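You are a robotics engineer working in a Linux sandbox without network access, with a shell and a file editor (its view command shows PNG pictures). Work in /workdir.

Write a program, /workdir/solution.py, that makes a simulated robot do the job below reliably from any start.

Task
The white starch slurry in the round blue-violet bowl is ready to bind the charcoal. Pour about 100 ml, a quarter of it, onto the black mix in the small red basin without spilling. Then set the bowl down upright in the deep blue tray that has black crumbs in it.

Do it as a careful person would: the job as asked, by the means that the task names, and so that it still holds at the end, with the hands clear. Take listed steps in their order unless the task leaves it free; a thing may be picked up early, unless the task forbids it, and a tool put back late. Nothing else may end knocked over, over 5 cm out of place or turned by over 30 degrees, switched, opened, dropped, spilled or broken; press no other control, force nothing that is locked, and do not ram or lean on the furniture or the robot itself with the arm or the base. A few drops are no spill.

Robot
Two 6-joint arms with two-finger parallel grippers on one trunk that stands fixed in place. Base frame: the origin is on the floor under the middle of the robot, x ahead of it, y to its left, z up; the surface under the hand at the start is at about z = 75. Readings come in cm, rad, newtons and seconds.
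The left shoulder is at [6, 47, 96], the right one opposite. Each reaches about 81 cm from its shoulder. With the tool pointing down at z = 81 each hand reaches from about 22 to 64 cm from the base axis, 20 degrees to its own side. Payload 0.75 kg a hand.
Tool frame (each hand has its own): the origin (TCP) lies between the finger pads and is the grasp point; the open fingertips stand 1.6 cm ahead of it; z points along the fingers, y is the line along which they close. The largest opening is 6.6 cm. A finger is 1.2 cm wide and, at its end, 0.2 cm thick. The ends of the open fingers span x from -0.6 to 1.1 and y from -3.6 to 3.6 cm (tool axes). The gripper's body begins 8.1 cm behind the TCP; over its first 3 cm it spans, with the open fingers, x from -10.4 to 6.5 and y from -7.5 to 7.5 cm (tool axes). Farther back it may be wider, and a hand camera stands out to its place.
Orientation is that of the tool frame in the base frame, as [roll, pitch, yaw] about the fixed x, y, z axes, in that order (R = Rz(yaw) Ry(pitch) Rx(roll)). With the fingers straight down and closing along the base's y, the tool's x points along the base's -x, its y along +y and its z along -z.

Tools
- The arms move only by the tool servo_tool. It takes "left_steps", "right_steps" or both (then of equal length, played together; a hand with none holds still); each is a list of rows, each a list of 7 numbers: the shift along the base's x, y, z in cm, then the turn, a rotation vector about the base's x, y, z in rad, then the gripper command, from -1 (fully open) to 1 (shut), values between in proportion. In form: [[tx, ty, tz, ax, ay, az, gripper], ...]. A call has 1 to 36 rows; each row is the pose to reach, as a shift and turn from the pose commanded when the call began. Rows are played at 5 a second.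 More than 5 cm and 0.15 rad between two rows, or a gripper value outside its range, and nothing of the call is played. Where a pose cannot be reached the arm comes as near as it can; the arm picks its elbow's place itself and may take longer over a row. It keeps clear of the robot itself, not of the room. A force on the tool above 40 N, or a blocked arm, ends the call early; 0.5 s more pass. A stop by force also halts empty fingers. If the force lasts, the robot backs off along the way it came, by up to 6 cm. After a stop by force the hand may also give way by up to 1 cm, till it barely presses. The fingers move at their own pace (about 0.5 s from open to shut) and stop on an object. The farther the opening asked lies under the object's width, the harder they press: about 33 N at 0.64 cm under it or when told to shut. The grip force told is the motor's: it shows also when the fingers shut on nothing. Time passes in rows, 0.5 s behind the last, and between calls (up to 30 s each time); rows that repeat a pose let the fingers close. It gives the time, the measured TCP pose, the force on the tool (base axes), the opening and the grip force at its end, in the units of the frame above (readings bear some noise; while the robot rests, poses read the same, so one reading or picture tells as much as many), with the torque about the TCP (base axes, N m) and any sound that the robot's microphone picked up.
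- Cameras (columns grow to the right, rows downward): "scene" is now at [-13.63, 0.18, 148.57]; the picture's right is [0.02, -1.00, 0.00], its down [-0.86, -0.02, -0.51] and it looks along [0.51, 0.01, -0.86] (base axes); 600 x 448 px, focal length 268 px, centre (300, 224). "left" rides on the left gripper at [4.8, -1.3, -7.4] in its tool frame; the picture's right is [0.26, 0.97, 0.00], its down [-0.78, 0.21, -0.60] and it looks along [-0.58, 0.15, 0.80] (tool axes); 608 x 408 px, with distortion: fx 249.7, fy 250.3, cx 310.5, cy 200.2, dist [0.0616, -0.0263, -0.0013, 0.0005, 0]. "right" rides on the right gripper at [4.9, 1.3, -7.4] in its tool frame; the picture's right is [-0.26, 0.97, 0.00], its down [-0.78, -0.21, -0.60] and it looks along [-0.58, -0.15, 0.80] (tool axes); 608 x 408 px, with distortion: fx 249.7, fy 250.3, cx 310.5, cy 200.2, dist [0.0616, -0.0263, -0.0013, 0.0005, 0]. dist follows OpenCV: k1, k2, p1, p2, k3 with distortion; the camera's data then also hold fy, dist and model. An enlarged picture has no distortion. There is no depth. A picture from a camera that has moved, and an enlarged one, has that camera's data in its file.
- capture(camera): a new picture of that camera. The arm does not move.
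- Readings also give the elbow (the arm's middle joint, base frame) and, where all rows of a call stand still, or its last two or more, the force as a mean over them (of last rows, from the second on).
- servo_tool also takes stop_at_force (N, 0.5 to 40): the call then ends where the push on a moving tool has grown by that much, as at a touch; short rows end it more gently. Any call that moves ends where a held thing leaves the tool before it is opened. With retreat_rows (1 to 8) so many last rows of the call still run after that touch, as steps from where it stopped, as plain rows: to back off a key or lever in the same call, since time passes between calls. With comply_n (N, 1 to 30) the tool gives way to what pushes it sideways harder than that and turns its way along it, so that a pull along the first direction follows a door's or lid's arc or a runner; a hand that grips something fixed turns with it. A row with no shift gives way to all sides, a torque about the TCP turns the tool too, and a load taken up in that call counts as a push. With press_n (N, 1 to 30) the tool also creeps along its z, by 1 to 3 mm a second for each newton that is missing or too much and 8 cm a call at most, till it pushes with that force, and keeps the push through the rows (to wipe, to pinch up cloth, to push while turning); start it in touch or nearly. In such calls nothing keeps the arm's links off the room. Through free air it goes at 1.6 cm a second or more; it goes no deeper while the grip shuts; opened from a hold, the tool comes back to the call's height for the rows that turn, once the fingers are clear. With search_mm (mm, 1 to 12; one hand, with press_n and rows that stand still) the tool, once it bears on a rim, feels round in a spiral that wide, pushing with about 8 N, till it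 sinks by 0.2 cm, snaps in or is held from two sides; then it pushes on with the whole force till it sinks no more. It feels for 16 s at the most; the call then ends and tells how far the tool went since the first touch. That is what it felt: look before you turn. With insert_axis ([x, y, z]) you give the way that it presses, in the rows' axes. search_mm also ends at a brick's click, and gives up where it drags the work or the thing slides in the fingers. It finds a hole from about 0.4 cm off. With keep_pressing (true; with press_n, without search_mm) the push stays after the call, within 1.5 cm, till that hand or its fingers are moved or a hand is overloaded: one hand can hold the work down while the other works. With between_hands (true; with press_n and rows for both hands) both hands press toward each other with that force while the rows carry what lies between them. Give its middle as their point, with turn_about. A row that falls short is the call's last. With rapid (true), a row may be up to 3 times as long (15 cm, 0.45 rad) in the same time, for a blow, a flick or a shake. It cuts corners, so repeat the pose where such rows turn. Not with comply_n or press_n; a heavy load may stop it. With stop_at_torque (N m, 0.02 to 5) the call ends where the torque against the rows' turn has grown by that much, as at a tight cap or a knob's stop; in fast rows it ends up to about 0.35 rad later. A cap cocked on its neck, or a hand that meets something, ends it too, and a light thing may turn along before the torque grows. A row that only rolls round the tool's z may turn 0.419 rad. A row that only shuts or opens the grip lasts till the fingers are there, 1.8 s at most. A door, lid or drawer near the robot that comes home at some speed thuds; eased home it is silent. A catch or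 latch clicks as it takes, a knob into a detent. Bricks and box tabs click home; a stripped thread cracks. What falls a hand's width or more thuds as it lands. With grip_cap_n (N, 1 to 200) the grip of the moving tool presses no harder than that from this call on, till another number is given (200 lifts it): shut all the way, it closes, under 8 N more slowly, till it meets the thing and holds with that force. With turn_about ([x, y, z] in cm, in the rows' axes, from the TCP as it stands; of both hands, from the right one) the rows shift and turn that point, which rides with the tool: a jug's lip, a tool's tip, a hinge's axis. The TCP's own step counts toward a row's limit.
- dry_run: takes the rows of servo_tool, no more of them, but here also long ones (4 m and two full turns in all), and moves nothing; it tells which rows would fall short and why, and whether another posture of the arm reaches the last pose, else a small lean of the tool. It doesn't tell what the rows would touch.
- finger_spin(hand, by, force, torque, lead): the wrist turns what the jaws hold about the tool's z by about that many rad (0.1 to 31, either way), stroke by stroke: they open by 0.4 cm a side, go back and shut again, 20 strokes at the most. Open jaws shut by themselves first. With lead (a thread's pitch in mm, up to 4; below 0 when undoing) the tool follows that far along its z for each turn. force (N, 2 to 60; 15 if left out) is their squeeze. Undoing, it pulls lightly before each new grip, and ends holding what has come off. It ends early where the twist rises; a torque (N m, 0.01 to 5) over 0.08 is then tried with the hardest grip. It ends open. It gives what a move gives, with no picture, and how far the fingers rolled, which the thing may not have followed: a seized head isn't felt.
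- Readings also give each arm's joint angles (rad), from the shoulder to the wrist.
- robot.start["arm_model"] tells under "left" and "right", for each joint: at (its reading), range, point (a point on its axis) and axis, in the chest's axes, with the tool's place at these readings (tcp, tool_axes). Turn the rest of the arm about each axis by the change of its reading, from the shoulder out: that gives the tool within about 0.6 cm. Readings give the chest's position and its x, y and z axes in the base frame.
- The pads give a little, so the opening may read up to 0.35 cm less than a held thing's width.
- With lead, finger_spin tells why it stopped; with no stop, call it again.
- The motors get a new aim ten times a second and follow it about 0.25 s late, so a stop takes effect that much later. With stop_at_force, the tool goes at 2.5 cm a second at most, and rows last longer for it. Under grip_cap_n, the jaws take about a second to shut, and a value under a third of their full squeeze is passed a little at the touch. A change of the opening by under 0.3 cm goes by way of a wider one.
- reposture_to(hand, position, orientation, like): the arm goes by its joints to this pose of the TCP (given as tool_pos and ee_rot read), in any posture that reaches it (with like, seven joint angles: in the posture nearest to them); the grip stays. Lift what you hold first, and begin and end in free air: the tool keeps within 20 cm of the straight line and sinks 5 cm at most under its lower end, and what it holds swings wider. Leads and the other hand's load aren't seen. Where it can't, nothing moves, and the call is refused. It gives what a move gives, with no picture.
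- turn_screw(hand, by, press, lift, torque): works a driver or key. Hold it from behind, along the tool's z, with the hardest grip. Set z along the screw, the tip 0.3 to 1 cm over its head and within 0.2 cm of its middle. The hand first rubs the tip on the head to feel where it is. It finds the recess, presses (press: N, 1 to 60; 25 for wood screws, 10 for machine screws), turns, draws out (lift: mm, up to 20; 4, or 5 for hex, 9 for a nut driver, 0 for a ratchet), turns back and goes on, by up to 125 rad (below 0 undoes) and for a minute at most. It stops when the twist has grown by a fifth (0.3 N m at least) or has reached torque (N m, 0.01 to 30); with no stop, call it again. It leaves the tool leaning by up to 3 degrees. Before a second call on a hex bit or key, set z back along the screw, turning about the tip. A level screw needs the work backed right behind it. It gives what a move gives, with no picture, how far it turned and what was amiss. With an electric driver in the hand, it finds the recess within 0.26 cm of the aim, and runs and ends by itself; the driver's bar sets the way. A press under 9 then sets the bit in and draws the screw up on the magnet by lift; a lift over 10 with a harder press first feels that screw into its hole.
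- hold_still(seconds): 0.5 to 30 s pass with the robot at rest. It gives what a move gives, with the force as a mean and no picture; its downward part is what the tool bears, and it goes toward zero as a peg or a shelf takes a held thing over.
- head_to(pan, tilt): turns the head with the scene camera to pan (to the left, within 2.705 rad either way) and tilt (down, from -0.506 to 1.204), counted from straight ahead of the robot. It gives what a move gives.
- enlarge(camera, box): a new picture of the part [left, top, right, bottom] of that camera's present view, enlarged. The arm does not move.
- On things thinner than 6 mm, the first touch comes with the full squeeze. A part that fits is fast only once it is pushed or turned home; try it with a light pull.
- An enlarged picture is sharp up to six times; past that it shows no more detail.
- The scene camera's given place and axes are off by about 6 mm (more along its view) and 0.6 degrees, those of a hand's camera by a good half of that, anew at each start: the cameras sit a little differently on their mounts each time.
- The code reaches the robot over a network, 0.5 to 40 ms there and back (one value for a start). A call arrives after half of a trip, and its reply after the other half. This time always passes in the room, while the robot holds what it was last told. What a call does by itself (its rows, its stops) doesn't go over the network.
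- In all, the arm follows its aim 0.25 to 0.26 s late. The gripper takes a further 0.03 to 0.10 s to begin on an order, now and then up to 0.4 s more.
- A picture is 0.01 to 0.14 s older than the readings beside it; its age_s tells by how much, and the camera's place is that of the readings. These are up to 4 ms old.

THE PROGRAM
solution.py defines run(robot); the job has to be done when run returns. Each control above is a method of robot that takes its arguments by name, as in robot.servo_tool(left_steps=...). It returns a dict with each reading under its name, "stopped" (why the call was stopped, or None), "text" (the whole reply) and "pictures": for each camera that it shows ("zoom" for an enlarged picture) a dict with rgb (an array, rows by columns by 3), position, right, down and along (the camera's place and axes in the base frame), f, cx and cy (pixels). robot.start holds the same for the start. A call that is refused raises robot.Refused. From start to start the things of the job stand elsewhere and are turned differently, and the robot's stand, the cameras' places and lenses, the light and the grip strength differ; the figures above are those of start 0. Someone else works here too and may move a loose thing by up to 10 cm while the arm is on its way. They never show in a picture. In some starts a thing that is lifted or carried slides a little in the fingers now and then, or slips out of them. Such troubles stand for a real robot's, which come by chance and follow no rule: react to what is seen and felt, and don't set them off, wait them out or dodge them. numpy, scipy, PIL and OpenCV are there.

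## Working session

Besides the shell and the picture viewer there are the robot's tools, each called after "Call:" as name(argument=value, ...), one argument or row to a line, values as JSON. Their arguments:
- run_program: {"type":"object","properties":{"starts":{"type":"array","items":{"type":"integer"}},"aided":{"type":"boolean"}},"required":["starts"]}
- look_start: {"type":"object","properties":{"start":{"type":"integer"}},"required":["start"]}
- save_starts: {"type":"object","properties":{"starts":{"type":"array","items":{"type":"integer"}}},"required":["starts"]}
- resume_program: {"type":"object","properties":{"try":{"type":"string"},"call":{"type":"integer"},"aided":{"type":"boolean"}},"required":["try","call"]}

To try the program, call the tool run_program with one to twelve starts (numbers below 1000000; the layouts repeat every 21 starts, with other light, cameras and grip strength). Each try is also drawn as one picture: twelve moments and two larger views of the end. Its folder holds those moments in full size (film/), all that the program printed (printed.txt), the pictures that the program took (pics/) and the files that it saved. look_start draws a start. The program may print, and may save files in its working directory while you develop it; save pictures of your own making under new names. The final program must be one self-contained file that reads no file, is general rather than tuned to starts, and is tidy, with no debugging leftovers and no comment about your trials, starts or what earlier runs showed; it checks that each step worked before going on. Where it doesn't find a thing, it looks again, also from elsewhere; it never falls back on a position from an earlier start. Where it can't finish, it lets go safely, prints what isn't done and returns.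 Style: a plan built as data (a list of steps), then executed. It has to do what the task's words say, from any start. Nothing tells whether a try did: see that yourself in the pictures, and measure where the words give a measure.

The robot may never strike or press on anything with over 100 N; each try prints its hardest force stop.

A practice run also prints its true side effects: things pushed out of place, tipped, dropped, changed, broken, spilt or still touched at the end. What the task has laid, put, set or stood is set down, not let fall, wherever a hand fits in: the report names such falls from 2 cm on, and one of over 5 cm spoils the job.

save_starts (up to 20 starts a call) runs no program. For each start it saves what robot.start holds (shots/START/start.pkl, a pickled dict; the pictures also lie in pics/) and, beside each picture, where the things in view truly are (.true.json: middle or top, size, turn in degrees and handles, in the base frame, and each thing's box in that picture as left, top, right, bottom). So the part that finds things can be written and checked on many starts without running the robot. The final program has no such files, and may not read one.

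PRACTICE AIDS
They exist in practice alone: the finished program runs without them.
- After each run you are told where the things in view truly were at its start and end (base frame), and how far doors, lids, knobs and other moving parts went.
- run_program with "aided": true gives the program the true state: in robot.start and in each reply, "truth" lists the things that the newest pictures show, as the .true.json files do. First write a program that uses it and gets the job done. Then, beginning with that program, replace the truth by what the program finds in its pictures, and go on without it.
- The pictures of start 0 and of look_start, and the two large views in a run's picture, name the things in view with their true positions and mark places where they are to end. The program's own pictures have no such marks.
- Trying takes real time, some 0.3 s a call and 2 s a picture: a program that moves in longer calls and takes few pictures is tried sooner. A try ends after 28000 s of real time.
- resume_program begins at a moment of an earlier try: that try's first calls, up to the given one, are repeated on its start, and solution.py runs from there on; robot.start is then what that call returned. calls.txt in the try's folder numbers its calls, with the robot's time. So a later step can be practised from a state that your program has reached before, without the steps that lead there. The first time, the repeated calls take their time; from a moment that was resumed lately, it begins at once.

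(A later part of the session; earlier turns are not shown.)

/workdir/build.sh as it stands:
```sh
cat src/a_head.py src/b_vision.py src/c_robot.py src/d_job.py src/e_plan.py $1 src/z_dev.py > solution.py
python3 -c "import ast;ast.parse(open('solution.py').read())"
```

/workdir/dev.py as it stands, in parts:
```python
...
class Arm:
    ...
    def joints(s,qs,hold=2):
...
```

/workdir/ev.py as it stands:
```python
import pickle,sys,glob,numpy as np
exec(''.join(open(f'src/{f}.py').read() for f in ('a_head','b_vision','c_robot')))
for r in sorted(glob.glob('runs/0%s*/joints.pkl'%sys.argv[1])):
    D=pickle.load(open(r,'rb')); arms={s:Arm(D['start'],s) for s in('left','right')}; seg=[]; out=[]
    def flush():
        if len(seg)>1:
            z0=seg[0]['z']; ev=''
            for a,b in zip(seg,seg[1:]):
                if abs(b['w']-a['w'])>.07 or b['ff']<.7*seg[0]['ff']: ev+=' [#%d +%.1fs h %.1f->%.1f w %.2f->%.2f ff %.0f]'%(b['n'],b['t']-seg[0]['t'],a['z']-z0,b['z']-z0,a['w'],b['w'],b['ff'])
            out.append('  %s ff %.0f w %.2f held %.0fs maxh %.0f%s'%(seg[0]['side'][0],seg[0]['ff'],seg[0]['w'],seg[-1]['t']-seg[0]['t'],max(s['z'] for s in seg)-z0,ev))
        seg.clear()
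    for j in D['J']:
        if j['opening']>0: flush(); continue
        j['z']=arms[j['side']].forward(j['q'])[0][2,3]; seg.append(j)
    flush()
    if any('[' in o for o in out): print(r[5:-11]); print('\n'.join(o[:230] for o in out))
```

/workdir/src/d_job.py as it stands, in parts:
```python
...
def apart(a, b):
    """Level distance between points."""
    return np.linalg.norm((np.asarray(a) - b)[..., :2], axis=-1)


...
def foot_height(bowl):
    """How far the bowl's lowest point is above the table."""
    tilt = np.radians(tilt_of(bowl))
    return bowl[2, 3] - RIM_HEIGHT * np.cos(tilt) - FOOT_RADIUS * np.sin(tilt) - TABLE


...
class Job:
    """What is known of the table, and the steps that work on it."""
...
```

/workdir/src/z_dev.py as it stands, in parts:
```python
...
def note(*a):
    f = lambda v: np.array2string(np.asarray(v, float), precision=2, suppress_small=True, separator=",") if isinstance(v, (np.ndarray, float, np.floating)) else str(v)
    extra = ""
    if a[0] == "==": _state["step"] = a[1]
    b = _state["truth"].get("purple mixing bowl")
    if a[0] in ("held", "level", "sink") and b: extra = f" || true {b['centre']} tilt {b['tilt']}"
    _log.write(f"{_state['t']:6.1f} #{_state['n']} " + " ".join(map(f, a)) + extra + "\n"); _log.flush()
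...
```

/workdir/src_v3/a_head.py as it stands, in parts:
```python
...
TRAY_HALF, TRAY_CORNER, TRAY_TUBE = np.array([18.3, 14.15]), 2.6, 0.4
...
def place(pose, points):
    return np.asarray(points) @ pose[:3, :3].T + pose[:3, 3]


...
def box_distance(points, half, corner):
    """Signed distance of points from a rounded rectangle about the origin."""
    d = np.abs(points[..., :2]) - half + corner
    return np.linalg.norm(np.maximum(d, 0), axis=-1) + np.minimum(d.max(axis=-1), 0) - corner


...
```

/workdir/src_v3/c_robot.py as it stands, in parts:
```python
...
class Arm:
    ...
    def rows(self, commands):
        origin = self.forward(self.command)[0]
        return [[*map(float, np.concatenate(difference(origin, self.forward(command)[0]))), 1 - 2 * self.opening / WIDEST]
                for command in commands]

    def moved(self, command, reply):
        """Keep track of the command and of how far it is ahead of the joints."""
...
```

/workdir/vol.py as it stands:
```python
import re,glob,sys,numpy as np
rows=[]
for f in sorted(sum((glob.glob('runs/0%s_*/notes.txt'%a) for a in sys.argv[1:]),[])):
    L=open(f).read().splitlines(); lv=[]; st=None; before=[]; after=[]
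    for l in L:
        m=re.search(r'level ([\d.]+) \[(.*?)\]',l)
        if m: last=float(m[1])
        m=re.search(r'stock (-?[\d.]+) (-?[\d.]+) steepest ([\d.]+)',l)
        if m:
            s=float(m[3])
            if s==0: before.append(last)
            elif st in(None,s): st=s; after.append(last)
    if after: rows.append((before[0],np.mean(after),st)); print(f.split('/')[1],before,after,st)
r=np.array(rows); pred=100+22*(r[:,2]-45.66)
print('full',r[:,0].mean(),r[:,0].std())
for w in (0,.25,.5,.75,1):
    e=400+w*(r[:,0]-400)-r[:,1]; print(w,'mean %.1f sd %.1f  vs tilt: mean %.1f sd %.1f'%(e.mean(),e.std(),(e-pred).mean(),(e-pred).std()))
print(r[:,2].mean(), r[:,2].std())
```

Call:
run_program(
  starts=[52,53,54,55,56,57,58,59,60,61,62,63],
  aided=true,
)

```text
start 52: the program ran to its end; ended at 212 s after 175 calls; force stops 0; side effects: none; picture: runs/025_start52/film.png
truly, at the start (base frame, cm): purple mixing bowl middle [45.4, 0.5, 80.1], turned 166.0 degrees; red basin middle [48.0, 33.7, 79.1], turned 86.0 degrees; blue tray top [38.9, -41.7, 75.4], turned 69.0 degrees; deep blue tray middle [38.9, -41.7, 78.0], turned 69.0 degrees; steel pipe mould middle [36.3, -47.4, 81.2], turned 172.0 degrees
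truly, at the end (base frame, cm): purple mixing bowl middle [45.4, -35.4, 80.5], turned -172.0 degrees; red basin middle [48.0, 33.7, 79.1], turned 86.0 degrees; blue tray top [38.9, -41.7, 75.4], turned 69.0 degrees; steel pipe mould middle [36.3, -47.4, 81.2], turned 172.0 degrees; low brown carton middle [43.3, 67.5, 79.7], turned 90.0 degrees; deep blue tray middle [38.9, -41.7, 78.0], turned 69.0 degrees
Done: about 101 ml poured, and the bowl stands in the tray.

start 53: the program ran to its end; ended at 321 s after 255 calls; force stops 0; side effects: none; picture: runs/025_start53/film.png
truly, at the start (base frame, cm): purple mixing bowl middle [52.9, -3.8, 80.1], turned 180.0 degrees; red basin middle [56.0, 30.6, 79.1], turned 129.0 degrees; blue tray top [49.0, -46.1, 75.4], turned 154.0 degrees
truly, at the end (base frame, cm): purple mixing bowl middle [43.4, -39.9, 80.6], turned 177.0 degrees; red basin middle [56.0, 30.6, 79.1], turned 129.0 degrees; blue tray top [49.0, -46.1, 75.4], turned 154.0 degrees; low brown carton middle [48.3, 62.5, 79.7], turned 90.0 degrees
Could not set the bowl in the tray: the bowl has slid in the fingers.
Could not set the bowl in the tray: the bowl has slid in the fingers.
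Could not lower the bowl: the arm was stopped: stopped in row 7 (right hand): the held thing left the tool; the commanded pose is now the measured one.
Done: about 104 ml poured, and the bowl stands in the tray.

start 54: the program ran to its end; ended at 334 s after 255 calls; force stops 0; side effects: none; picture: runs/025_start54/film.png
truly, at the start (base frame, cm): purple mixing bowl middle [38.0, 1.6, 80.1], turned 110.0 degrees; red basin middle [59.7, 30.7, 79.1], turned 106.0 degrees; blue tray top [48.7, -42.8, 75.4], turned 166.0 degrees; deep blue tray middle [48.7, -42.8, 78.0], turned 166.0 degrees; steel pipe mould middle [54.7, -44.8, 81.2], turned -92.0 degrees
truly, at the end (base frame, cm): purple mixing bowl middle [41.8, -38.0, 80.5], turned 90.0 degrees; red basin middle [59.7, 30.7, 79.1], turned 106.0 degrees; blue tray top [48.7, -42.8, 75.4], turned 166.0 degrees; low brown carton middle [48.3, 67.5, 79.7], turned 90.0 degrees
Could not set the bowl in the tray: the bowl has slid in the fingers.
Could not set the bowl in the tray: the bowl has slid in the fingers.
Done: about 91 ml poured, and the bowl stands in the tray.

start 55: the program ran to its end; ended at 208 s after 170 calls; force stops 0; side effects: none; picture: runs/025_start55/film.png
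truly, at the start (base frame, cm): purple mixing bowl middle [40.8, -4.9, 80.1], turned 168.0 degrees; red basin middle [48.2, 26.4, 79.1], turned 61.0 degrees; blue tray top [45.3, -42.2, 75.4], turned -93.0 degrees; steel pipe mould middle [46.1, -35.9, 81.2], turned 10.0 degrees; deep blue tray middle [45.3, -42.2, 78.0], turned -93.0 degrees
truly, at the end (base frame, cm): purple mixing bowl middle [41.4, -50.2, 80.5], turned -123.0 degrees; red basin middle [48.2, 26.4, 79.1], turned 61.0 degrees; blue tray top [45.3, -42.2, 75.4], turned -93.0 degrees; low brown carton middle [43.3, 62.5, 79.7], turned 90.0 degrees
Done: about 95 ml poured, and the bowl stands in the tray.

start 56: the program ran to its end; ended at 209 s after 170 calls; force stops 0; side effects: none; picture: runs/025_start56/film.png
truly, at the start (base frame, cm): purple mixing bowl middle [47.6, 5.8, 80.1], turned 47.0 degrees; red basin middle [54.2, 34.2, 79.1], turned 177.0 degrees; blue tray top [45.2, -39.0, 75.4], turned 52.0 degrees; steel pipe mould middle [41.0, -43.7, 81.2], turned 155.0 degrees; deep blue tray middle [45.2, -39.0, 78.0], turned 52.0 degrees
truly, at the end (base frame, cm): purple mixing bowl middle [53.3, -35.5, 80.6], turned 19.0 degrees; red basin middle [54.2, 34.2, 79.1], turned 177.0 degrees; blue tray top [45.2, -39.0, 75.4], turned 52.0 degrees; steel pipe mould middle [41.0, -43.7, 81.2], turned 155.0 degrees; low brown carton middle [48.3, 67.5, 79.7], turned 90.0 degrees
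Done: about 100 ml poured, and the bowl stands in the tray.

start 57: the program ran to its end; ended at 206 s after 168 calls; force stops 0; side effects: none; picture: runs/025_start57/film.png
truly, at the start (base frame, cm): purple mixing bowl middle [49.2, -0.7, 80.1], turned -2.0 degrees; red basin middle [53.5, 23.2, 79.1], turned 4.0 degrees; blue tray top [39.3, -37.7, 75.4], turned 96.0 degrees; deep blue tray middle [39.3, -37.7, 78.0], turned 96.0 degrees; steel pipe mould middle [39.5, -44.0, 81.2], turned -162.0 degrees
truly, at the end (base frame, cm): purple mixing bowl middle [41.7, -29.6, 80.5], turned 41.0 degrees; red basin middle [53.5, 23.2, 79.1], turned 4.0 degrees; blue tray top [39.3, -37.7, 75.4], turned 96.0 degrees; steel pipe mould middle [39.5, -44.0, 81.2], turned -162.0 degrees; low brown carton middle [48.3, 62.5, 79.7], turned 90.0 degrees; deep blue tray middle [39.3, -37.7, 78.0], turned 96.0 degrees
Done: about 103 ml poured, and the bowl stands in the tray.

start 58: the program ran to its end; ended at 206 s after 171 calls; force stops 0; side effects: none; picture: runs/025_start58/film.png
truly, at the start (base frame, cm): purple mixing bowl middle [48.5, 12.1, 80.1], turned -28.0 degrees; red basin middle [51.4, 41.6, 79.1], turned 58.0 degrees; blue tray top [45.0, -34.1, 75.4], turned 151.0 degrees; deep blue tray middle [45.0, -34.1, 78.0], turned 151.0 degrees; steel pipe mould middle [50.3, -37.6, 81.2], turned -107.0 degrees
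truly, at the end (base frame, cm): purple mixing bowl middle [39.6, -27.0, 80.5], turned -4.0 degrees; red basin middle [51.4, 41.6, 79.1], turned 58.0 degrees; blue tray top [45.0, -34.1, 75.4], turned 151.0 degrees; low brown carton middle [43.3, 72.5, 79.7], turned 90.0 degrees
Done: about 93 ml poured, and the bowl stands in the tray.

start 59: the program ran to its end; ended at 209 s after 173 calls; force stops 0; side effects: none; picture: runs/025_start59/film.png
truly, at the start (base frame, cm): purple mixing bowl middle [47.0, -3.0, 80.1], turned 90.0 degrees; red basin middle [48.0, 21.4, 79.1], turned -9.0 degrees; blue tray top [48.4, -40.4, 75.4], turned 117.0 degrees; deep blue tray middle [48.4, -40.4, 78.0], turned 117.0 degrees; steel pipe mould middle [50.9, -46.2, 81.2], turned -140.0 degrees
truly, at the end (base frame, cm): purple mixing bowl middle [45.1, -32.7, 80.6], turned 72.0 degrees; red basin middle [48.0, 21.4, 79.1], turned -9.0 degrees; blue tray top [48.4, -40.4, 75.4], turned 118.0 degrees; low brown carton middle [43.3, 62.5, 79.7], turned 90.0 degrees
Done: about 92 ml poured, and the bowl stands in the tray.

start 60: the program ran to its end; ended at 206 s after 170 calls; force stops 0; side effects: none; picture: runs/025_start60/film.png
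truly, at the start (base frame, cm): purple mixing bowl middle [34.3, 1.5, 80.1], turned -1.0 degrees; red basin middle [49.1, 28.1, 79.1], turned 65.0 degrees; blue tray top [43.7, -37.6, 75.4], turned -172.0 degrees; steel pipe mould middle [50.0, -37.2, 81.2], turned -70.0 degrees; deep blue tray middle [43.7, -37.6, 78.0], turned -172.0 degrees
truly, at the end (base frame, cm): purple mixing bowl middle [35.5, -35.0, 80.5], turned -12.0 degrees; red basin middle [49.1, 28.1, 79.1], turned 65.0 degrees; blue tray top [43.7, -37.6, 75.4], turned -172.0 degrees; low brown carton middle [43.3, 62.5, 79.7], turned 90.0 degrees
Done: about 97 ml poured, and the bowl stands in the tray.

start 61: the program ran to its end; ended at 206 s after 170 calls; force stops 0; side effects: none; picture: runs/025_start61/film.png
truly, at the start (base frame, cm): purple mixing bowl middle [36.4, 0.8, 80.1], turned 169.0 degrees; red basin middle [50.6, 30.9, 79.1], turned 116.0 degrees; blue tray top [43.8, -32.3, 75.4], turned 180.0 degrees; steel pipe mould middle [50.1, -32.8, 81.2], turned -78.0 degrees; deep blue tray middle [43.8, -32.3, 78.0], turned 180.0 degrees
truly, at the end (base frame, cm): purple mixing bowl middle [36.2, -28.5, 80.5], turned 148.0 degrees; red basin middle [50.6, 30.9, 79.1], turned 116.0 degrees; blue tray top [43.8, -32.3, 75.4], turned 180.0 degrees; low brown carton middle [43.3, 67.5, 79.7], turned 90.0 degrees
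Done: about 97 ml poured, and the bowl stands in the tray.

start 62: the program ran to its end; ended at 209 s after 174 calls; force stops 0; side effects: none; picture: runs/025_start62/film.png
truly, at the start (base frame, cm): purple mixing bowl middle [46.6, -1.1, 80.1], turned 97.0 degrees; red basin middle [53.0, 30.2, 79.1], turned -131.0 degrees; blue tray top [43.4, -37.4, 75.4], turned -178.0 degrees; steel pipe mould middle [49.7, -37.6, 81.2], turned -75.0 degrees; deep blue tray middle [43.4, -37.4, 78.0], turned -178.0 degrees
truly, at the end (base frame, cm): purple mixing bowl middle [35.3, -34.0, 80.5], turned 91.0 degrees; red basin middle [53.0, 30.2, 79.1], turned -131.0 degrees; blue tray top [43.4, -37.4, 75.4], turned -178.0 degrees; low brown carton middle [43.3, 67.5, 79.7], turned 90.0 degrees
Done: about 98 ml poured, and the bowl stands in the tray.

start 63: the program ran to its end; ended at 207 s after 171 calls; force stops 0; side effects: none; picture: runs/025_start63/film.png
truly, at the start (base frame, cm): purple mixing bowl middle [33.8, 11.3, 80.1], turned -174.0 degrees; red basin middle [50.7, 35.3, 79.1], turned -10.0 degrees; blue tray top [38.9, -30.4, 75.4], turned 99.0 degrees; deep blue tray middle [38.9, -30.4, 78.0], turned 99.0 degrees; steel pipe mould middle [39.5, -36.7, 81.2], turned -158.0 degrees
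truly, at the end (base frame, cm): purple mixing bowl middle [41.2, -21.6, 80.5], turned -102.0 degrees; red basin middle [50.7, 35.3, 79.1], turned -10.0 degrees; blue tray top [38.9, -30.4, 75.4], turned 99.0 degrees; low brown carton middle [43.3, 77.5, 79.7], turned 90.0 degrees; steel pipe mould middle [39.5, -36.7, 81.2], turned -158.0 degrees
Done: about 106 ml poured, and the bowl stands in the tray.
```

```bash
cd /workdir; python3 ev.py 25; for s in 53 54; do echo "--- $s"; grep -n -B3 -A12 TROUBLE runs/025_start$s/notes.txt | grep -v -E "basin \[|ways|stock" | cut -c1-190; done; python3 vol.py 25 | tail -8
```

```text
025_start53
  l ff 32 w 0.42 held 87s maxh 22
  r ff 32 w 0.44 held 13s maxh 7 [#133 +3.9s h 3.0->6.6 w 0.43->1.11 ff 32]
  r ff 32 w 0.36 held 11s maxh 14 [#174 +9.0s h 10.7->14.4 w 0.38->1.05 ff 32] [#176 +11.3s h 14.4->8.1 w 1.05->0.00 ff 25]
  r ff 32 w 0.34 held 44s maxh 16
025_start54
  l ff 33 w 0.37 held 82s maxh 22
  r ff 32 w 0.36 held 21s maxh 6 [#129 +4.1s h 2.8->5.9 w 0.36->0.44 ff 33]
  r ff 34 w 0.47 held 21s maxh 6 [#169 +4.1s h 2.8->6.4 w 0.47->0.54 ff 33]
  r ff 33 w 0.35 held 40s maxh 16
025_start63
  l ff 22 w 0.47 held 83s maxh 22 [#35 +14.8s h 12.1->12.0 w 0.48->0.55 ff 22]
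  r ff 22 w 0.33 held 34s maxh 16
--- 53
87- 162.3 #132 spot [ 44.28,-40.32, 80.47] [ 7.6,-3.4, 0. ] 1.2
89- 164.5 #134 held [42.28, 3.59,85.75] tilt 7.95 seen 0.8 grip [ 0.79,10.82,-0.46] [-6.86, 1.15] w 1.11 F -11.4 || true [41.3, 3.6, 81.1] tilt 8
90: 164.5 #134 TROUBLE the bowl has slid in the fingers
91- 164.5 #134 == lower the bowl
92- 167.6 #136 sink 0.54 6. || true [41.8, 4.4, 80.9] tilt 7
93- 169.1 #137 sink 0.72 5.1 || true [41.9, 4.7, 80.7] tilt 5
94- 170.7 #138 sink 0.51 7.4 || true [42.0, 5.0, 80.5] tilt 3
95- 172.2 #139 sink 0.61 6.7 || true [42.1, 5.2, 80.2] tilt 1
96- 173.7 #140 sink 0.23 10.8 || true [42.2, 5.4, 80.1] tilt 0
97- 173.7 #140 == let go
98- 181.0 #143 == look over the table
99- 191.9 #148 level 299.12 [42.66, 3.96,84.81] 0.03 || true [41.9, 4.5, 80.1] tilt 0
101- 191.9 #152 tray [ 49.57,-46.77, 80.47] 0.97 pipe [ 55.07,-49.87, 86.97] 0.92
--
118- 219.8 #171 held [42.93, 4.38,93.01] tilt 1.63 seen 0.78 grip [ 1.01, 9.26,-4.76] [ 2.52,-1.25] w 0.38 F -12.2 || true [42.2, 5.0, 88.4] tilt 1
119- 221.5 #173 held [42.59, 4.27,95.37] tilt 0.68 seen 0.75 grip [ 0.97, 9.18,-4.76] [ 2.47,-1.11] w 0.38 F -13. || true [41.8, 4.9, 90.7] tilt 1
120- 223.1 #175 held [42.42, 5.09,87.26] tilt 35.31 seen 0.62 grip [ 0.55,11.76, 0.09] [-35.18,  1.88] w 1.05 F -9.2 || true [40.8, 3.3, 83.2] tilt 35
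121: 223.1 #175 TROUBLE the bowl has slid in the fingers
122- 223.1 #175 == lower the bowl
123- 225.4 #176 STOPPED stopped in row 7 (right hand): the held thing left the tool; the commanded pose is now the measured one
124: 225.4 #176 TROUBLE the arm was stopped: stopped in row 7 (right hand): the held thing left the tool; the commanded pose is now the measured one
125- 225.4 #176 == let go
126- 230.6 #178 == look over the table
127- 241.8 #183 level 295.86 [44.34, 9.11,84.81] 0.17 || true [43.6, 9.7, 80.1] tilt 0
129- 241.8 #187 tray [ 49.57,-46.77, 80.47] 0.98 pipe [ 55.07,-49.87, 86.97] 0.92
131- 241.8 #187 == grip the bowl with the right hand
133- 255.0 #191 stayed [-0.03,-0.01, 0.03] 0.94
134- 255.0 #192 hand sees [-1.45,-0.28,-0.63] [1.61,3.14] 0.42
135- 256.9 #194 stayed [-0.02,-0.  , 0.01] 0.82
136- 264.3 #198 held [43.94, 8.86,85.01] tilt 0.42 seen 0.78 grip [ 0.73, 9.01,-5.13] [ 3.31,-0.58] w 0.34 F 3.4 || true [43.3, 9.5, 80.2] tilt 0
--- 54
85- 158.1 #128 spot [ 41.64,-39.01, 80.47] [ 7.6,-3.1, 0. ] 1.2
87- 160.4 #130 held [38.08, 3.17,87.94] tilt 3.96 seen 0.82 grip [-0.24, 8.25,-2.92] [-2.8 , 0.44] w 0.44 F -14.8 || true [38.2, 3.8, 83.4] tilt 4
88: 160.4 #130 TROUBLE the bowl has slid in the fingers
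89- 160.4 #130 == lower the bowl
90- 163.5 #132 sink -0.02 -2.3 || true [38.5, 4.2, 83.8] tilt 3
91- 165.0 #133 sink 0.43 0.9 || true [38.7, 4.4, 83.4] tilt 3
92- 166.6 #134 sink 0.57 1.6 || true [38.8, 4.5, 82.9] tilt 3
93- 168.1 #135 sink 0.55 2.5 || true [38.8, 4.5, 82.3] tilt 3
94- 169.6 #136 sink 0.6 2.2 || true [38.8, 4.5, 81.7] tilt 3
95- 171.2 #137 sink 0.63 2.2 || true [38.8, 4.5, 81.1] tilt 3
96- 172.7 #138 sink 0.74 2.6 || true [38.8, 4.6, 80.4] tilt 2
97- 174.2 #139 sink 0.19 4.7 || true [38.9, 4.8, 80.3] tilt 2
98- 175.8 #140 sink 0.22 8.5 || true [39.0, 5.0, 80.3] tilt 2
99- 177.3 #141 sink 0.19 13.2 || true [39.2, 5.3, 80.2] tilt 1
100- 177.3 #141 == let go
--
118- 220.9 #168 spot [ 41.69,-39.07, 80.39] [ 7.6,-3.1, 0. ] 1.2
120- 223.2 #170 held [39.71, 5.48,88.96] tilt 2.52 seen 0.78 grip [-0.46, 8.23,-3.19] [-1.5 ,-1.12] w 0.54 F -13.4 || true [40.0, 6.2, 84.4] tilt 3
121: 223.2 #170 TROUBLE the bowl has slid in the fingers
122- 223.2 #170 == lower the bowl
123- 226.3 #172 sink 0.09 1.4 || true [40.3, 6.7, 84.7] tilt 3
124- 227.8 #173 sink 0.5 0.6 || true [40.4, 6.8, 84.1] tilt 3
125- 229.3 #174 sink 0.42 2.8 || true [40.5, 6.9, 83.8] tilt 3
126- 230.9 #175 sink 0.61 1.3 || true [40.5, 6.8, 83.2] tilt 3
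127- 232.4 #176 sink 0.7 1.5 || true [40.4, 6.9, 82.6] tilt 3
128- 233.9 #177 sink 0.66 1.8 || true [40.4, 6.9, 81.9] tilt 3
129- 235.4 #178 sink 0.68 2.7 || true [40.4, 6.9, 81.2] tilt 3
130- 237.0 #179 sink 0.71 2.3 || true [40.3, 6.9, 80.5] tilt 3
131- 238.5 #180 sink 0.13 6.3 || true [40.4, 7.0, 80.5] tilt 3
132- 240.0 #181 sink 0.19 10.7 || true [40.6, 7.3, 80.6] tilt 4
133- 240.0 #181 == let go
025_start63 [396.33] [291.72] 45.99
full 399.12999999999994 3.9625013144056713
0 mean 98.5 sd 4.1  vs tilt: mean -3.8 sd 2.3
0.25 mean 98.3 sd 4.3  vs tilt: mean -4.0 sd 2.3
0.5 mean 98.1 sd 4.7  vs tilt: mean -4.3 sd 2.6
0.75 mean 97.9 sd 5.2  vs tilt: mean -4.5 sd 3.2
1 mean 97.7 sd 5.9  vs tilt: mean -4.7 sd 4.0
45.76666666666666 0.15536694915228547
```

```bash
cd /workdir && grep -E "held|==" runs/025_start63/notes.txt | cut -c1-170 | awk 'NR%2==1' | head -50; python3 - <<'EOF'
import pickle,glob,numpy as np
out=[]
for r in sorted(glob.glob('runs/0*/joints.pkl')):
    try: D=pickle.load(open(r,'rb'))
    except Exception as e: continue
    ff=[j['ff'] for j in D['J'] if j['opening']==0 and j['w']>0.2]
    if ff: out.append((int(r.split('start')[1].split('/')[0]),round(float(np.median(ff)))))
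print(sorted(set(out)))
EOF
```

```text
   0.0 #0 == look over the table
  33.5 #20 held [34.01,12.08,84.76] tilt 0.4 seen 0.87 grip [-0.31, 8.73,-4.31] [0.67,1.  ] w 0.47 F 2.9 || true [33.7, 12.1, 80.2] tilt 0
  33.5 #20 == lift the bowl
  35.3 #22 == carry the bowl to the basin
  39.1 #28 held [34.06,11.97,91.95] tilt 0.28 seen 0.93 grip [-0.38, 8.76,-4.34] [0.18,0.88] w 0.48 F -16.3 || true [33.7, 12.0, 87.3] tilt 0
  42.7 #32 held [34.03,11.85,96.54] tilt 0.46 seen 0.9 grip [-0.33, 8.65,-4.33] [0.13,0.88] w 0.48 F -14.8 || true [33.6, 11.9, 91.9] tilt 0
  48.3 #36 held [42.19,25.83,95.71] tilt 1.71 seen 0.88 grip [-0.54, 8.76,-3.61] [-1.38, 0.7 ] w 0.55 F -6. || true [41.8, 26.0, 91.3] tilt 2
  53.9 #40 held [50.32,40.28,96.77] tilt 0.59 seen 0.82 grip [-0.33, 8.97,-3.76] [-0.91, 0.22] w 0.55 F -5.7 || true [50.2, 40.5, 92.2] tilt 1
  56.5 #42 held [50.46,43.47,97.57] tilt 14.32 seen 0.79 grip [-0.3 , 9.01,-3.74] [-0.69, 0.38] w 0.55 F -10.3 || true [50.3, 44.8, 93.2] tilt 15
  62.4 #47 held [50.28,45.16,98.16] tilt 38.56 seen 0.72 grip [-0.2 , 9.16,-3.75] [-0.45, 0.12] w 0.58 F -5.8 || true [50.1, 48.2, 94.5] tilt 39
  66.7 #50 held [50.47,44.47,98.18] tilt 44.19 seen 0.74 grip [-0.2 , 9.26,-3.73] [-0.29, 0.23] w 0.58 F -12.9 || true [50.3, 47.9, 94.9] tilt 44
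  71.3 #54 held [50.5 ,44.33,97.84] tilt 45.15 seen 0.72 grip [-0.14, 9.28,-3.61] [ 1.08,-0.04] w 0.5 F 1.8 || true [50.3, 47.8, 94.6] tilt 46
  74.7 #58 held [50.14,44.6 ,97.56] tilt 45.75 seen 0.74 grip [-0.16, 9.26,-3.64] [1.21,0.01] w 0.49 F -3.2 || true [49.9, 48.1, 94.3] tilt 46
  77.9 #62 held [50.03,44.57,97.59] tilt 45.74 seen 0.74 grip [-0.09, 9.29,-3.78] [1.23,0.02] w 0.49 F -4.5 || true [49.8, 48.1, 94.3] tilt 46
  81.0 #66 held [49.99,44.57,97.57] tilt 45.71 seen 0.72 grip [-0.06, 9.3 ,-3.76] [ 1.26,-0.06] w 0.49 F -4.3 || true [49.8, 48.1, 94.3] tilt 46
  82.6 #68 == right the bowl
  90.3 #73 held [50.29,44.03,97.27] tilt 16.4 seen 0.8 grip [-0.27, 9.06,-3.63] [0.59,0.22] w 0.5 F 2.3 || true [50.1, 45.6, 92.9] tilt 17
  93.1 #75 == put the bowl back on the table
  99.0 #83 held [43.33,26.47,95.85] tilt 0.91 seen 0.82 grip [-0.58, 8.89,-3.62] [0.13,0.63] w 0.5 F -7. || true [42.8, 26.5, 91.4] tilt 1
 104.2 #87 held [36.9 ,12.57,96.33] tilt 0.64 seen 0.87 grip [-0.48, 9.01,-3.58] [-1.47,-0.74] w 0.55 F -5.6 || true [36.4, 12.6, 91.8] tilt 1
 109.4 #95 held [33.94, 6.  ,91.43] tilt 0.37 seen 0.93 grip [-0.51, 9.2 ,-2.9 ] [-2.91,-0.79] w 0.55 F 1.6 || true [33.6, 6.1, 86.9] tilt 0
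 113.4 #99 held [33.64, 5.95,86.03] tilt 0.14 seen 0.92 grip [-0.51, 9.17,-2.84] [-3.09,-0.64] w 0.55 F 1.1 || true [33.3, 6.0, 81.5] tilt 0
 116.5 #102 == let go
 134.6 #114 == grip the bowl with the right hand
 157.7 #125 == draw the bowl near enough
 159.5 #127 held [33.23, 6.3 ,87.59] tilt 0.67 seen 0.85 grip [ 0.64, 8.03,-6.5 ] [3.59,4.48] w 0.33 F -15.6 || true [33.0, 6.4, 82.9] tilt 1
 161.7 #131 held [33.55, 6.76,90.77] tilt 1.61 seen 0.85 grip [ 0.58, 8.02,-6.45] [3.63,4.69] w 0.33 F -15.9 || true [33.4, 6.9, 86.1] tilt 2
 165.1 #135 held [33.52, 6.65,95.47] tilt 1.32 seen 0.87 grip [ 0.39, 8.08,-6.61] [3.74,5.03] w 0.33 F -14.9 || true [33.4, 6.8, 90.7] tilt 2
 168.3 #139 held [ 33.51,  6.54,100.14] tilt 0.84 seen 0.81 grip [ 0.32, 8.1 ,-6.58] [3.78,4.96] w 0.33 F -14.1 || true [33.3, 6.6, 95.4] tilt 1
 173.5 #143 held [ 36.75, -8.16,100.13] tilt 1.47 seen 0.78 grip [ 0.29, 8.24,-6.68] [5.13,3.39] w 0.33 F -9.9 || true [36.6, -8.1, 95.3] tilt 1
 178.7 #147 held [ 40.97,-22.29, 98.87] tilt 1.39 seen 0.8 grip [ 0.26, 8.42,-6.36] [3.94,2.46] w 0.35 F -5.3 || true [41.0, -22.5, 94.0] tilt 1
 183.8 #153 held [ 40.87,-22.56, 89.15] tilt 0.36 seen 0.81 grip [ 0.35, 8.51,-5.77] [1.98,3.51] w 0.36 F 1.2 || true [41.0, -22.6, 84.3] tilt 0
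 191.8 #160 held [ 40.66,-22.29, 85.74] tilt 2.51 seen 0.82 grip [ 0.19, 8.48,-5.85] [3.26,5.11] w 0.36 F 17.4 || true [40.6, -22.1, 80.8] tilt 3
 199.4 #163 == look over the table
[(0, 33), (1, 33), (2, 33), (3, 33), (5, 33), (6, 33), (8, 33), (9, 29), (11, 21), (12, 32), (15, 24), (17, 33), (40, 33), (41, 33), (42, 32), (43, 22), (44, 24), (45, 25), (46, 22), (47, 33), (48, 33), (49, 26), (50, 33), (51, 33), (52, 31), (53, 32), (54, 33), (55, 33), (56, 33), (57, 33), (58, 31), (59, 27), (60, 24), (61, 33), (62, 29), (63, 22)]
```

```bash
cd /workdir && cat > x_drop.py <<'EOF'

# ---- development only: let the bowl go once in mid-carry
_check = Job.check_hold
_drop = {}
def _check_and_drop(job):
    _check(job)
    if "side" not in _drop:
        h = int(abs(job.body.robot.start["left_tool_pos"][0]) * 100 + 0.5)
        _drop.update(side=DROP_SIDE, near=DROP_NEAR[h % len(DROP_NEAR)], done=False)
    if _drop["done"] or job.arm.side != _drop["side"] or foot_height(job.bowl) < 7:
        return
    c = job.bowl[:3, 3]
    d = apart(c, job.basin[:3, 3]) if job.arm.side == "left" else box_distance(place(np.linalg.inv(job.tray), c), TRAY_HALF, TRAY_CORNER)
    if d < _drop["near"]:
        _drop["done"] = True
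        note("DROP at", d)
        print("DROP at %.1f" % d)
        arm = job.arm
        arm.opening = 1.6; rows = arm.rows([arm.command] * 3)
        arm.opening = 0; rows += arm.rows([arm.command] * 4)
        arm.moved(arm.command, job.body.robot.servo_tool(**{arm.side + "_steps": rows}))
        _check(job)
Job.check_hold = _check_and_drop
MOST_TROUBLES = 4
EOF
(cat x_drop.py; echo 'DROP_SIDE, DROP_NEAR = "left", [18, 18, 12]') > x_tmp.py; sh build.sh x_tmp.py
```

```text
(no output)
```

Call:
run_program(
  starts=[0,1,2,4,5,7],
  aided=true,
)

```text
start 0: the program ran to its end; ended at 349 s after 255 calls; force stops 0; side effects: mix tub was pushed out of place; picture: runs/026_start0/film.png
truly, at the start (base frame, cm): purple mixing bowl middle [33.8, 11.3, 80.1], turned -174.0 degrees; red basin middle [50.7, 35.3, 79.1], turned -10.0 degrees; blue tray top [38.9, -30.4, 75.4], turned 99.0 degrees; deep blue tray middle [38.9, -30.4, 78.0], turned 99.0 degrees; steel pipe mould middle [39.5, -36.7, 81.2], turned -158.0 degrees
truly, at the end (base frame, cm): purple mixing bowl middle [35.9, 9.3, 80.1], turned 116.0 degrees; red basin middle [56.0, 40.6, 79.1], turned -8.0 degrees; blue tray top [38.9, -30.4, 75.4], turned 99.0 degrees; steel pipe mould middle [39.5, -36.7, 81.2], turned -158.0 degrees; low brown carton middle [43.3, 77.5, 79.7], turned 90.0 degrees
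DROP at 12.5
Could not carry the bowl to the basin: the fingers do not hold the rim.
Could not carry the bowl to the basin: the bowl has slid in the fingers.
Could not set the bowl in the tray: the bowl has slid in the fingers.
Could not lift the bowl: the bowl has slid in the fingers.
Not done: the bowl does not stand in the tray.

start 1: the program ran to its end; ended at 303 s after 239 calls; force stops 0; side effects: mix tub was pushed out of place; picture: runs/026_start1/film.png
truly, at the start (base frame, cm): purple mixing bowl middle [44.6, 10.3, 80.1], turned 70.0 degrees; red basin middle [53.5, 39.6, 79.1], turned 111.0 degrees; blue tray top [47.8, -30.5, 75.4], turned 174.0 degrees; deep blue tray middle [47.8, -30.5, 78.0], turned 174.0 degrees; steel pipe mould middle [54.0, -31.7, 81.2], turned -84.0 degrees
truly, at the end (base frame, cm): purple mixing bowl middle [40.6, -26.0, 80.5], turned 87.0 degrees; red basin middle [57.4, 50.5, 79.1], turned 101.0 degrees; blue tray top [47.8, -30.5, 75.4], turned 174.0 degrees; low brown carton middle [43.3, 77.5, 79.7], turned 90.0 degrees
Could not lift the bowl: the bowl has slid in the fingers.
DROP at 17.0
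Could not carry the bowl to the basin: the fingers do not hold the rim.
Done: about 97 ml poured, and the bowl stands in the tray.

start 2: the program ran to its end; ended at 252 s after 208 calls; force stops 0; side effects: none; picture: runs/026_start2/film.png
truly, at the start (base frame, cm): purple mixing bowl middle [41.4, 5.5, 80.1], turned -168.0 degrees; red basin middle [50.5, 37.4, 79.1], turned 162.0 degrees; blue tray top [44.9, -37.9, 75.4], turned 38.0 degrees; steel pipe mould middle [39.7, -41.5, 81.2], turned 141.0 degrees; deep blue tray middle [44.9, -37.9, 78.0], turned 38.0 degrees
truly, at the end (base frame, cm): purple mixing bowl middle [53.2, -36.0, 80.5], turned 100.0 degrees; red basin middle [50.7, 38.2, 79.1], turned 159.0 degrees; blue tray top [44.9, -37.9, 75.4], turned 38.0 degrees; low brown carton middle [43.3, 67.5, 79.7], turned 90.0 degrees; steel pipe mould middle [39.7, -41.5, 81.2], turned 141.0 degrees
DROP at 17.7
Could not carry the bowl to the basin: the fingers do not hold the rim.
Done: about 112 ml poured, and the bowl stands in the tray.

start 4: the program ran to its end; ended at 85 s after 126 calls; force stops 1, the hardest at 40 N; side effects: spilled 37 ml or g; mix tub was pushed out of place; bowl was dropped, not set down; something was spilt; picture: runs/026_start4/film.png
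truly, at the start (base frame, cm): purple mixing bowl middle [47.0, 2.0, 80.1], turned 90.0 degrees; red basin middle [49.7, 37.8, 79.1], turned -53.0 degrees; blue tray top [41.9, -35.7, 75.4], turned 79.0 degrees; deep blue tray middle [41.9, -35.7, 78.0], turned 79.0 degrees; steel pipe mould middle [40.3, -41.8, 81.2], turned -178.0 degrees
truly, at the end (base frame, cm): purple mixing bowl middle [43.6, 27.7, 80.1], turned 81.0 degrees; red basin middle [51.5, 45.1, 79.1], turned -66.0 degrees; blue tray top [41.9, -35.7, 75.4], turned 79.0 degrees; steel pipe mould middle [40.3, -41.8, 81.2], turned -178.0 degrees; low brown carton middle [43.3, 67.5, 79.7], turned 90.0 degrees
DROP at 15.4
Could not carry the bowl to the basin: the fingers do not hold the rim.
Could not look over the table: not found: basin.
Could not look over the table: not found: basin.
Could not look over the table: not found: basin.
Not done: about 0 ml are poured, not 100 ml; the bowl does not stand in the tray.

start 5: the program ran to its end; ended at 298 s after 248 calls; force stops 0; side effects: spilled 55 ml or g; mix tub was pushed out of place; something was spilt; picture: runs/026_start5/film.png
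truly, at the start (base frame, cm): purple mixing bowl middle [43.6, 6.4, 80.1], turned 92.0 degrees; red basin middle [53.0, 29.6, 79.1], turned -6.0 degrees; blue tray top [43.1, -32.0, 75.4], turned -161.0 degrees; steel pipe mould middle [49.2, -30.4, 81.2], turned -59.0 degrees; deep blue tray middle [43.1, -32.0, 78.0], turned -161.0 degrees
truly, at the end (base frame, cm): purple mixing bowl middle [34.5, -31.3, 80.5], turned 105.0 degrees; red basin middle [60.1, 44.8, 79.1], turned -1.0 degrees; blue tray top [43.1, -32.0, 75.4], turned -161.0 degrees; low brown carton middle [43.3, 72.5, 79.7], turned 90.0 degrees
DROP at 9.6
Could not carry the bowl to the basin: the bowl has slid in the fingers.
Not done: about 52 ml were spilt.

start 7: the program ran to its end; ended at 77 s after 79 calls; force stops 0; side effects: bowl tipped; spilled 398 ml or g; mix tub was pushed out of place; something was spilt; picture: runs/026_start7/film.png
truly, at the start (base frame, cm): purple mixing bowl middle [38.8, 6.4, 80.1], turned -2.0 degrees; red basin middle [49.4, 35.4, 79.1], turned -10.0 degrees; blue tray top [46.0, -38.5, 75.4], turned -131.0 degrees; steel pipe mould middle [50.4, -34.0, 81.2], turned -28.0 degrees; deep blue tray middle [46.0, -38.5, 78.0], turned -131.0 degrees
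truly, at the end (base frame, cm): purple mixing bowl middle [45.8, 28.1, 83.9], turned -9.0 degrees; red basin middle [52.9, 42.3, 79.1], turned -4.0 degrees; blue tray top [46.0, -38.5, 75.4], turned -131.0 degrees; low brown carton middle [43.3, 67.5, 79.7], turned 90.0 degrees
DROP at 16.5
Could not carry the bowl to the basin: the bowl has slid in the fingers.
Could not put the bowl back on the table: the bowl has slid in the fingers.
Could not put the bowl back on the table: the bowl has slid in the fingers.
Could not put the bowl back on the table: the bowl has slid in the fingers.
Could not take the bowl back: the arm was stopped: stopped in row 12 (left hand): the held thing left the tool; the commanded pose is now the measured one.
Could not look over the table: not found: bowl, basin.
Not done: about 0 ml are poured, not 100 ml; the bowl does not stand in the tray.
```

```bash
cd /workdir && for s in 7 5 4; do echo "--- $s"; grep -A26 DROP runs/026_start$s/notes.txt | grep -v -E "ways|stock|tray \[" | cut -c1-190; done; python3 - <<'EOF'
import cv2,glob,numpy as np
def last(s,pat,k): return sorted(glob.glob(f'runs/026_start{s}/pics/*{pat}*.png'))[k]
ims=[cv2.imread(last(4,'scene',-1))[60:330,120:480], cv2.imread(last(7,'scene',-1))[60:330,120:480]]
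cv2.imwrite('m.png',np.hstack([cv2.resize(i,None,fx=1.7,fy=1.7) for i in ims]))
EOF
```

```text
--- 7
  47.6 #36 DROP at 16.52
  50.0 #38 held [41.55,19.97,86.87] tilt 26.99 seen 0.67 grip [ 2.83,10.76, 1.19] [-26.8 ,  2.07] w 1.35 F 1. || true [43.2, 20.9, 82.8] tilt 27
  50.0 #38 TROUBLE the bowl has slid in the fingers
  50.0 #38 == right the bowl
  50.0 #38 == put the bowl back on the table
  50.0 #40 basin [51.63,43.21,82.8 ] 0.5
  53.1 #44 held [42.04,20.95,87.15] tilt 36.62 seen 0.91 grip [ 2.95,11.16, 1.08] [-44.03,  3.2 ] w 1.22 F -4.8 || true [44.0, 22.5, 83.3] tilt 37
  53.1 #44 TROUBLE the bowl has slid in the fingers
  53.1 #44 == right the bowl
  53.1 #44 == put the bowl back on the table
  53.1 #46 basin [51.56,43.24,82.8 ] 0.52
  55.8 #50 held [42.74,22.72,86.84] tilt 46.2 seen 0.77 grip [ 3.01,11.7 , 0.85] [-63.63,  4.72] w 0.85 F -2.3 || true [44.8, 24.8, 83.7] tilt 47
  55.8 #50 TROUBLE the bowl has slid in the fingers
  55.8 #50 == right the bowl
  55.8 #50 == put the bowl back on the table
  55.8 #52 basin [34.4,14.9,82.8] 0.
  58.8 #56 held [43.31,25.1 ,86.83] tilt 53.22 seen 0.78 grip [ 3.06,11.85, 0.38] [-82.59,  5.47] w 0.84 F -3.7 || true [45.4, 27.6, 83.9] tilt 54
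  58.8 #56 TROUBLE the bowl has slid in the fingers
  58.8 #56 == take the bowl back
  61.6 #57 STOPPED stopped in row 12 (left hand): the held thing left the tool; the commanded pose is now the measured one
  61.6 #57 TROUBLE the arm was stopped: stopped in row 12 (left hand): the held thing left the tool; the commanded pose is now the measured one
--- 5
  47.8 #35 DROP at 9.59
  51.2 #37 held [49.38,20.13,87.44] tilt 29.52 seen 0.69 grip [ 0.28,10.6 ,-0.57] [-22.16, 18.46] w 0.97 F 0.4 || true [50.6, 23.1, 83.6] tilt 30
  51.2 #37 TROUBLE the bowl has slid in the fingers
  51.2 #37 == right the bowl
  51.2 #37 == put the bowl back on the table
  51.2 #39 basin [82.01,56.1 ,82.8 ] 0.17
  54.1 #43 held [49.27,20.4 ,89.67] tilt 22.15 seen 0.81 grip [ 0.39,10.51,-0.5 ] [-22.62, 18.64] w 0.96 F -8.4 || true [50.3, 22.8, 85.5] tilt 22
  56.0 #45 held [49.4 ,20.4 ,91.91] tilt 14.09 seen 0.79 grip [ 0.55,10.41,-0.29] [-22.7 , 18.55] w 0.96 F -8.3 || true [50.4, 22.3, 87.5] tilt 14
  58.0 #47 held [49.45,20.4 ,94.33] tilt 6.76 seen 0.77 grip [ 0.62,10.42,-0.13] [-22.96, 18.67] w 0.96 F -6.8 || true [50.4, 21.7, 89.8] tilt 7
  59.9 #49 held [49.49,20.42,96.3 ] tilt 0.56 seen 0.79 grip [ 0.5 ,10.37, 0.14] [-23.16, 18.63] w 0.96 F -0.6 || true [50.2, 21.1, 91.8] tilt 1
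  62.3 #51 held [46.47,14.32,96.66] tilt 0.63 seen 0.76 grip [ 0.44,10.37,-0.01] [-23.05, 18.69] w 0.96 F -8.8 || true [47.3, 15.0, 92.1] tilt 1
  64.9 #53 held [43.31, 8.13,96.52] tilt 0.61 seen 0.82 grip [ 0.47,10.43,-0.05] [-22.75, 18.78] w 0.96 F -7.8 || true [44.1, 8.8, 92.0] tilt 1
  67.2 #55 held [40.13, 1.97,96.43] tilt 0.57 seen 0.8 grip [ 0.57,10.41,-0.2 ] [-22.36, 18.57] w 0.96 F -5. || true [41.0, 2.7, 91.9] tilt 0
  69.9 #60 held [40.02, 2.27,91.52] tilt 0.3 seen 0.82 grip [ 0.63,10.37,-0.12] [-22.53, 18.63] w 0.96 F 2.1 || true [40.8, 3.0, 87.0] tilt 0
  72.0 #62 held [39.79, 2.35,87.63] tilt 0.96 seen 0.83 grip [ 0.62,10.27,-0.08] [-22.98, 18.36] w 0.96 F 1.2 || true [40.6, 3.2, 83.0] tilt 1
  73.8 #64 held [40.08, 2.06,86.08] tilt 0.21 seen 0.83 grip [ 0.63,10.22,-0.02] [-23.22, 18.31] w 0.96 F 0.8 || true [40.9, 2.8, 81.5] tilt 0
  75.3 #65 sink 0.71 1.7 || true [40.9, 3.0, 80.8] tilt 0
  76.9 #66 sink 0.69 1.8 || true [40.8, 3.1, 80.1] tilt 0
  78.4 #67 sink 0.01 7.8 || true [41.0, 3.0, 80.2] tilt 1
  79.9 #68 sink 0.11 13.5 || true [41.2, 2.8, 80.4] tilt 2
  79.9 #69 held [40.28, 2.21,84.98] tilt 2.18 seen 0.83 grip [ 0.7 ,10.15,-0.02] [-22.76, 18.24] w 0.96 F 13.5 || true [41.2, 2.8, 80.4] tilt 2
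  79.9 #69 == let go
  87.9 #72 == look over the table
  96.7 #76 level 349.33 [39.43, 3.83,84.77] 0.08 || true [40.3, 4.6, 80.1] tilt 0
--- 4
  50.2 #38 DROP at 15.43
  51.2 #39 STOPPED stopped in row 2 (left hand): the force on the tool passed its limit at 40 N (the readings are from after the stop); the commanded pose is now the measured one
  51.2 #39 WEAK 1. 1.88
  51.2 #39 TROUBLE the fingers do not hold the rim
  51.2 #39 == let go
  54.9 #41 == look over the table
  62.9 #45 level 362.5 [44.05,27.25,84.7 ] 0.36 || true [43.6, 27.7, 80.1] tilt 0
  62.9 #47 basin [45.12, 3.06,82.8 ] 0.07
  64.7 #52 level 362.81 [43.95,27.35,84.85] 0.3 || true [43.6, 27.7, 80.1] tilt 0
  64.7 #54 basin [45.3 , 3.38,82.8 ] 0.07
  66.8 #59 level 361.86 [43.96,27.09,84.82] 0.47 || true [43.6, 27.7, 80.1] tilt 0
  66.8 #61 basin [45.44, 7.57,82.8 ] 0.08
  68.7 #66 level 362.93 [44.05,27.2 ,84.55] 0.37 || true [43.6, 27.7, 80.1] tilt 0
  68.7 #68 basin [44.79, 3.05,82.8 ] 0.
  68.7 #70 TROUBLE not found: basin
  68.7 #70 == look over the table
  70.5 #73 level 362.29 [43.99,27.21,84.74] 0.37 || true [43.6, 27.7, 80.1] tilt 0
  70.5 #75 basin [45.7, 2.8,82.8] 0.
  72.4 #80 level 366.86 [43.95,27.34,84.88] 0.32 || true [43.6, 27.7, 80.1] tilt 0
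  72.4 #82 basin [45.5 , 3.37,82.8 ] 0.
  74.5 #87 level 362.79 [43.96,27.08,84.82] 0.49 || true [43.6, 27.7, 80.1] tilt 0
```

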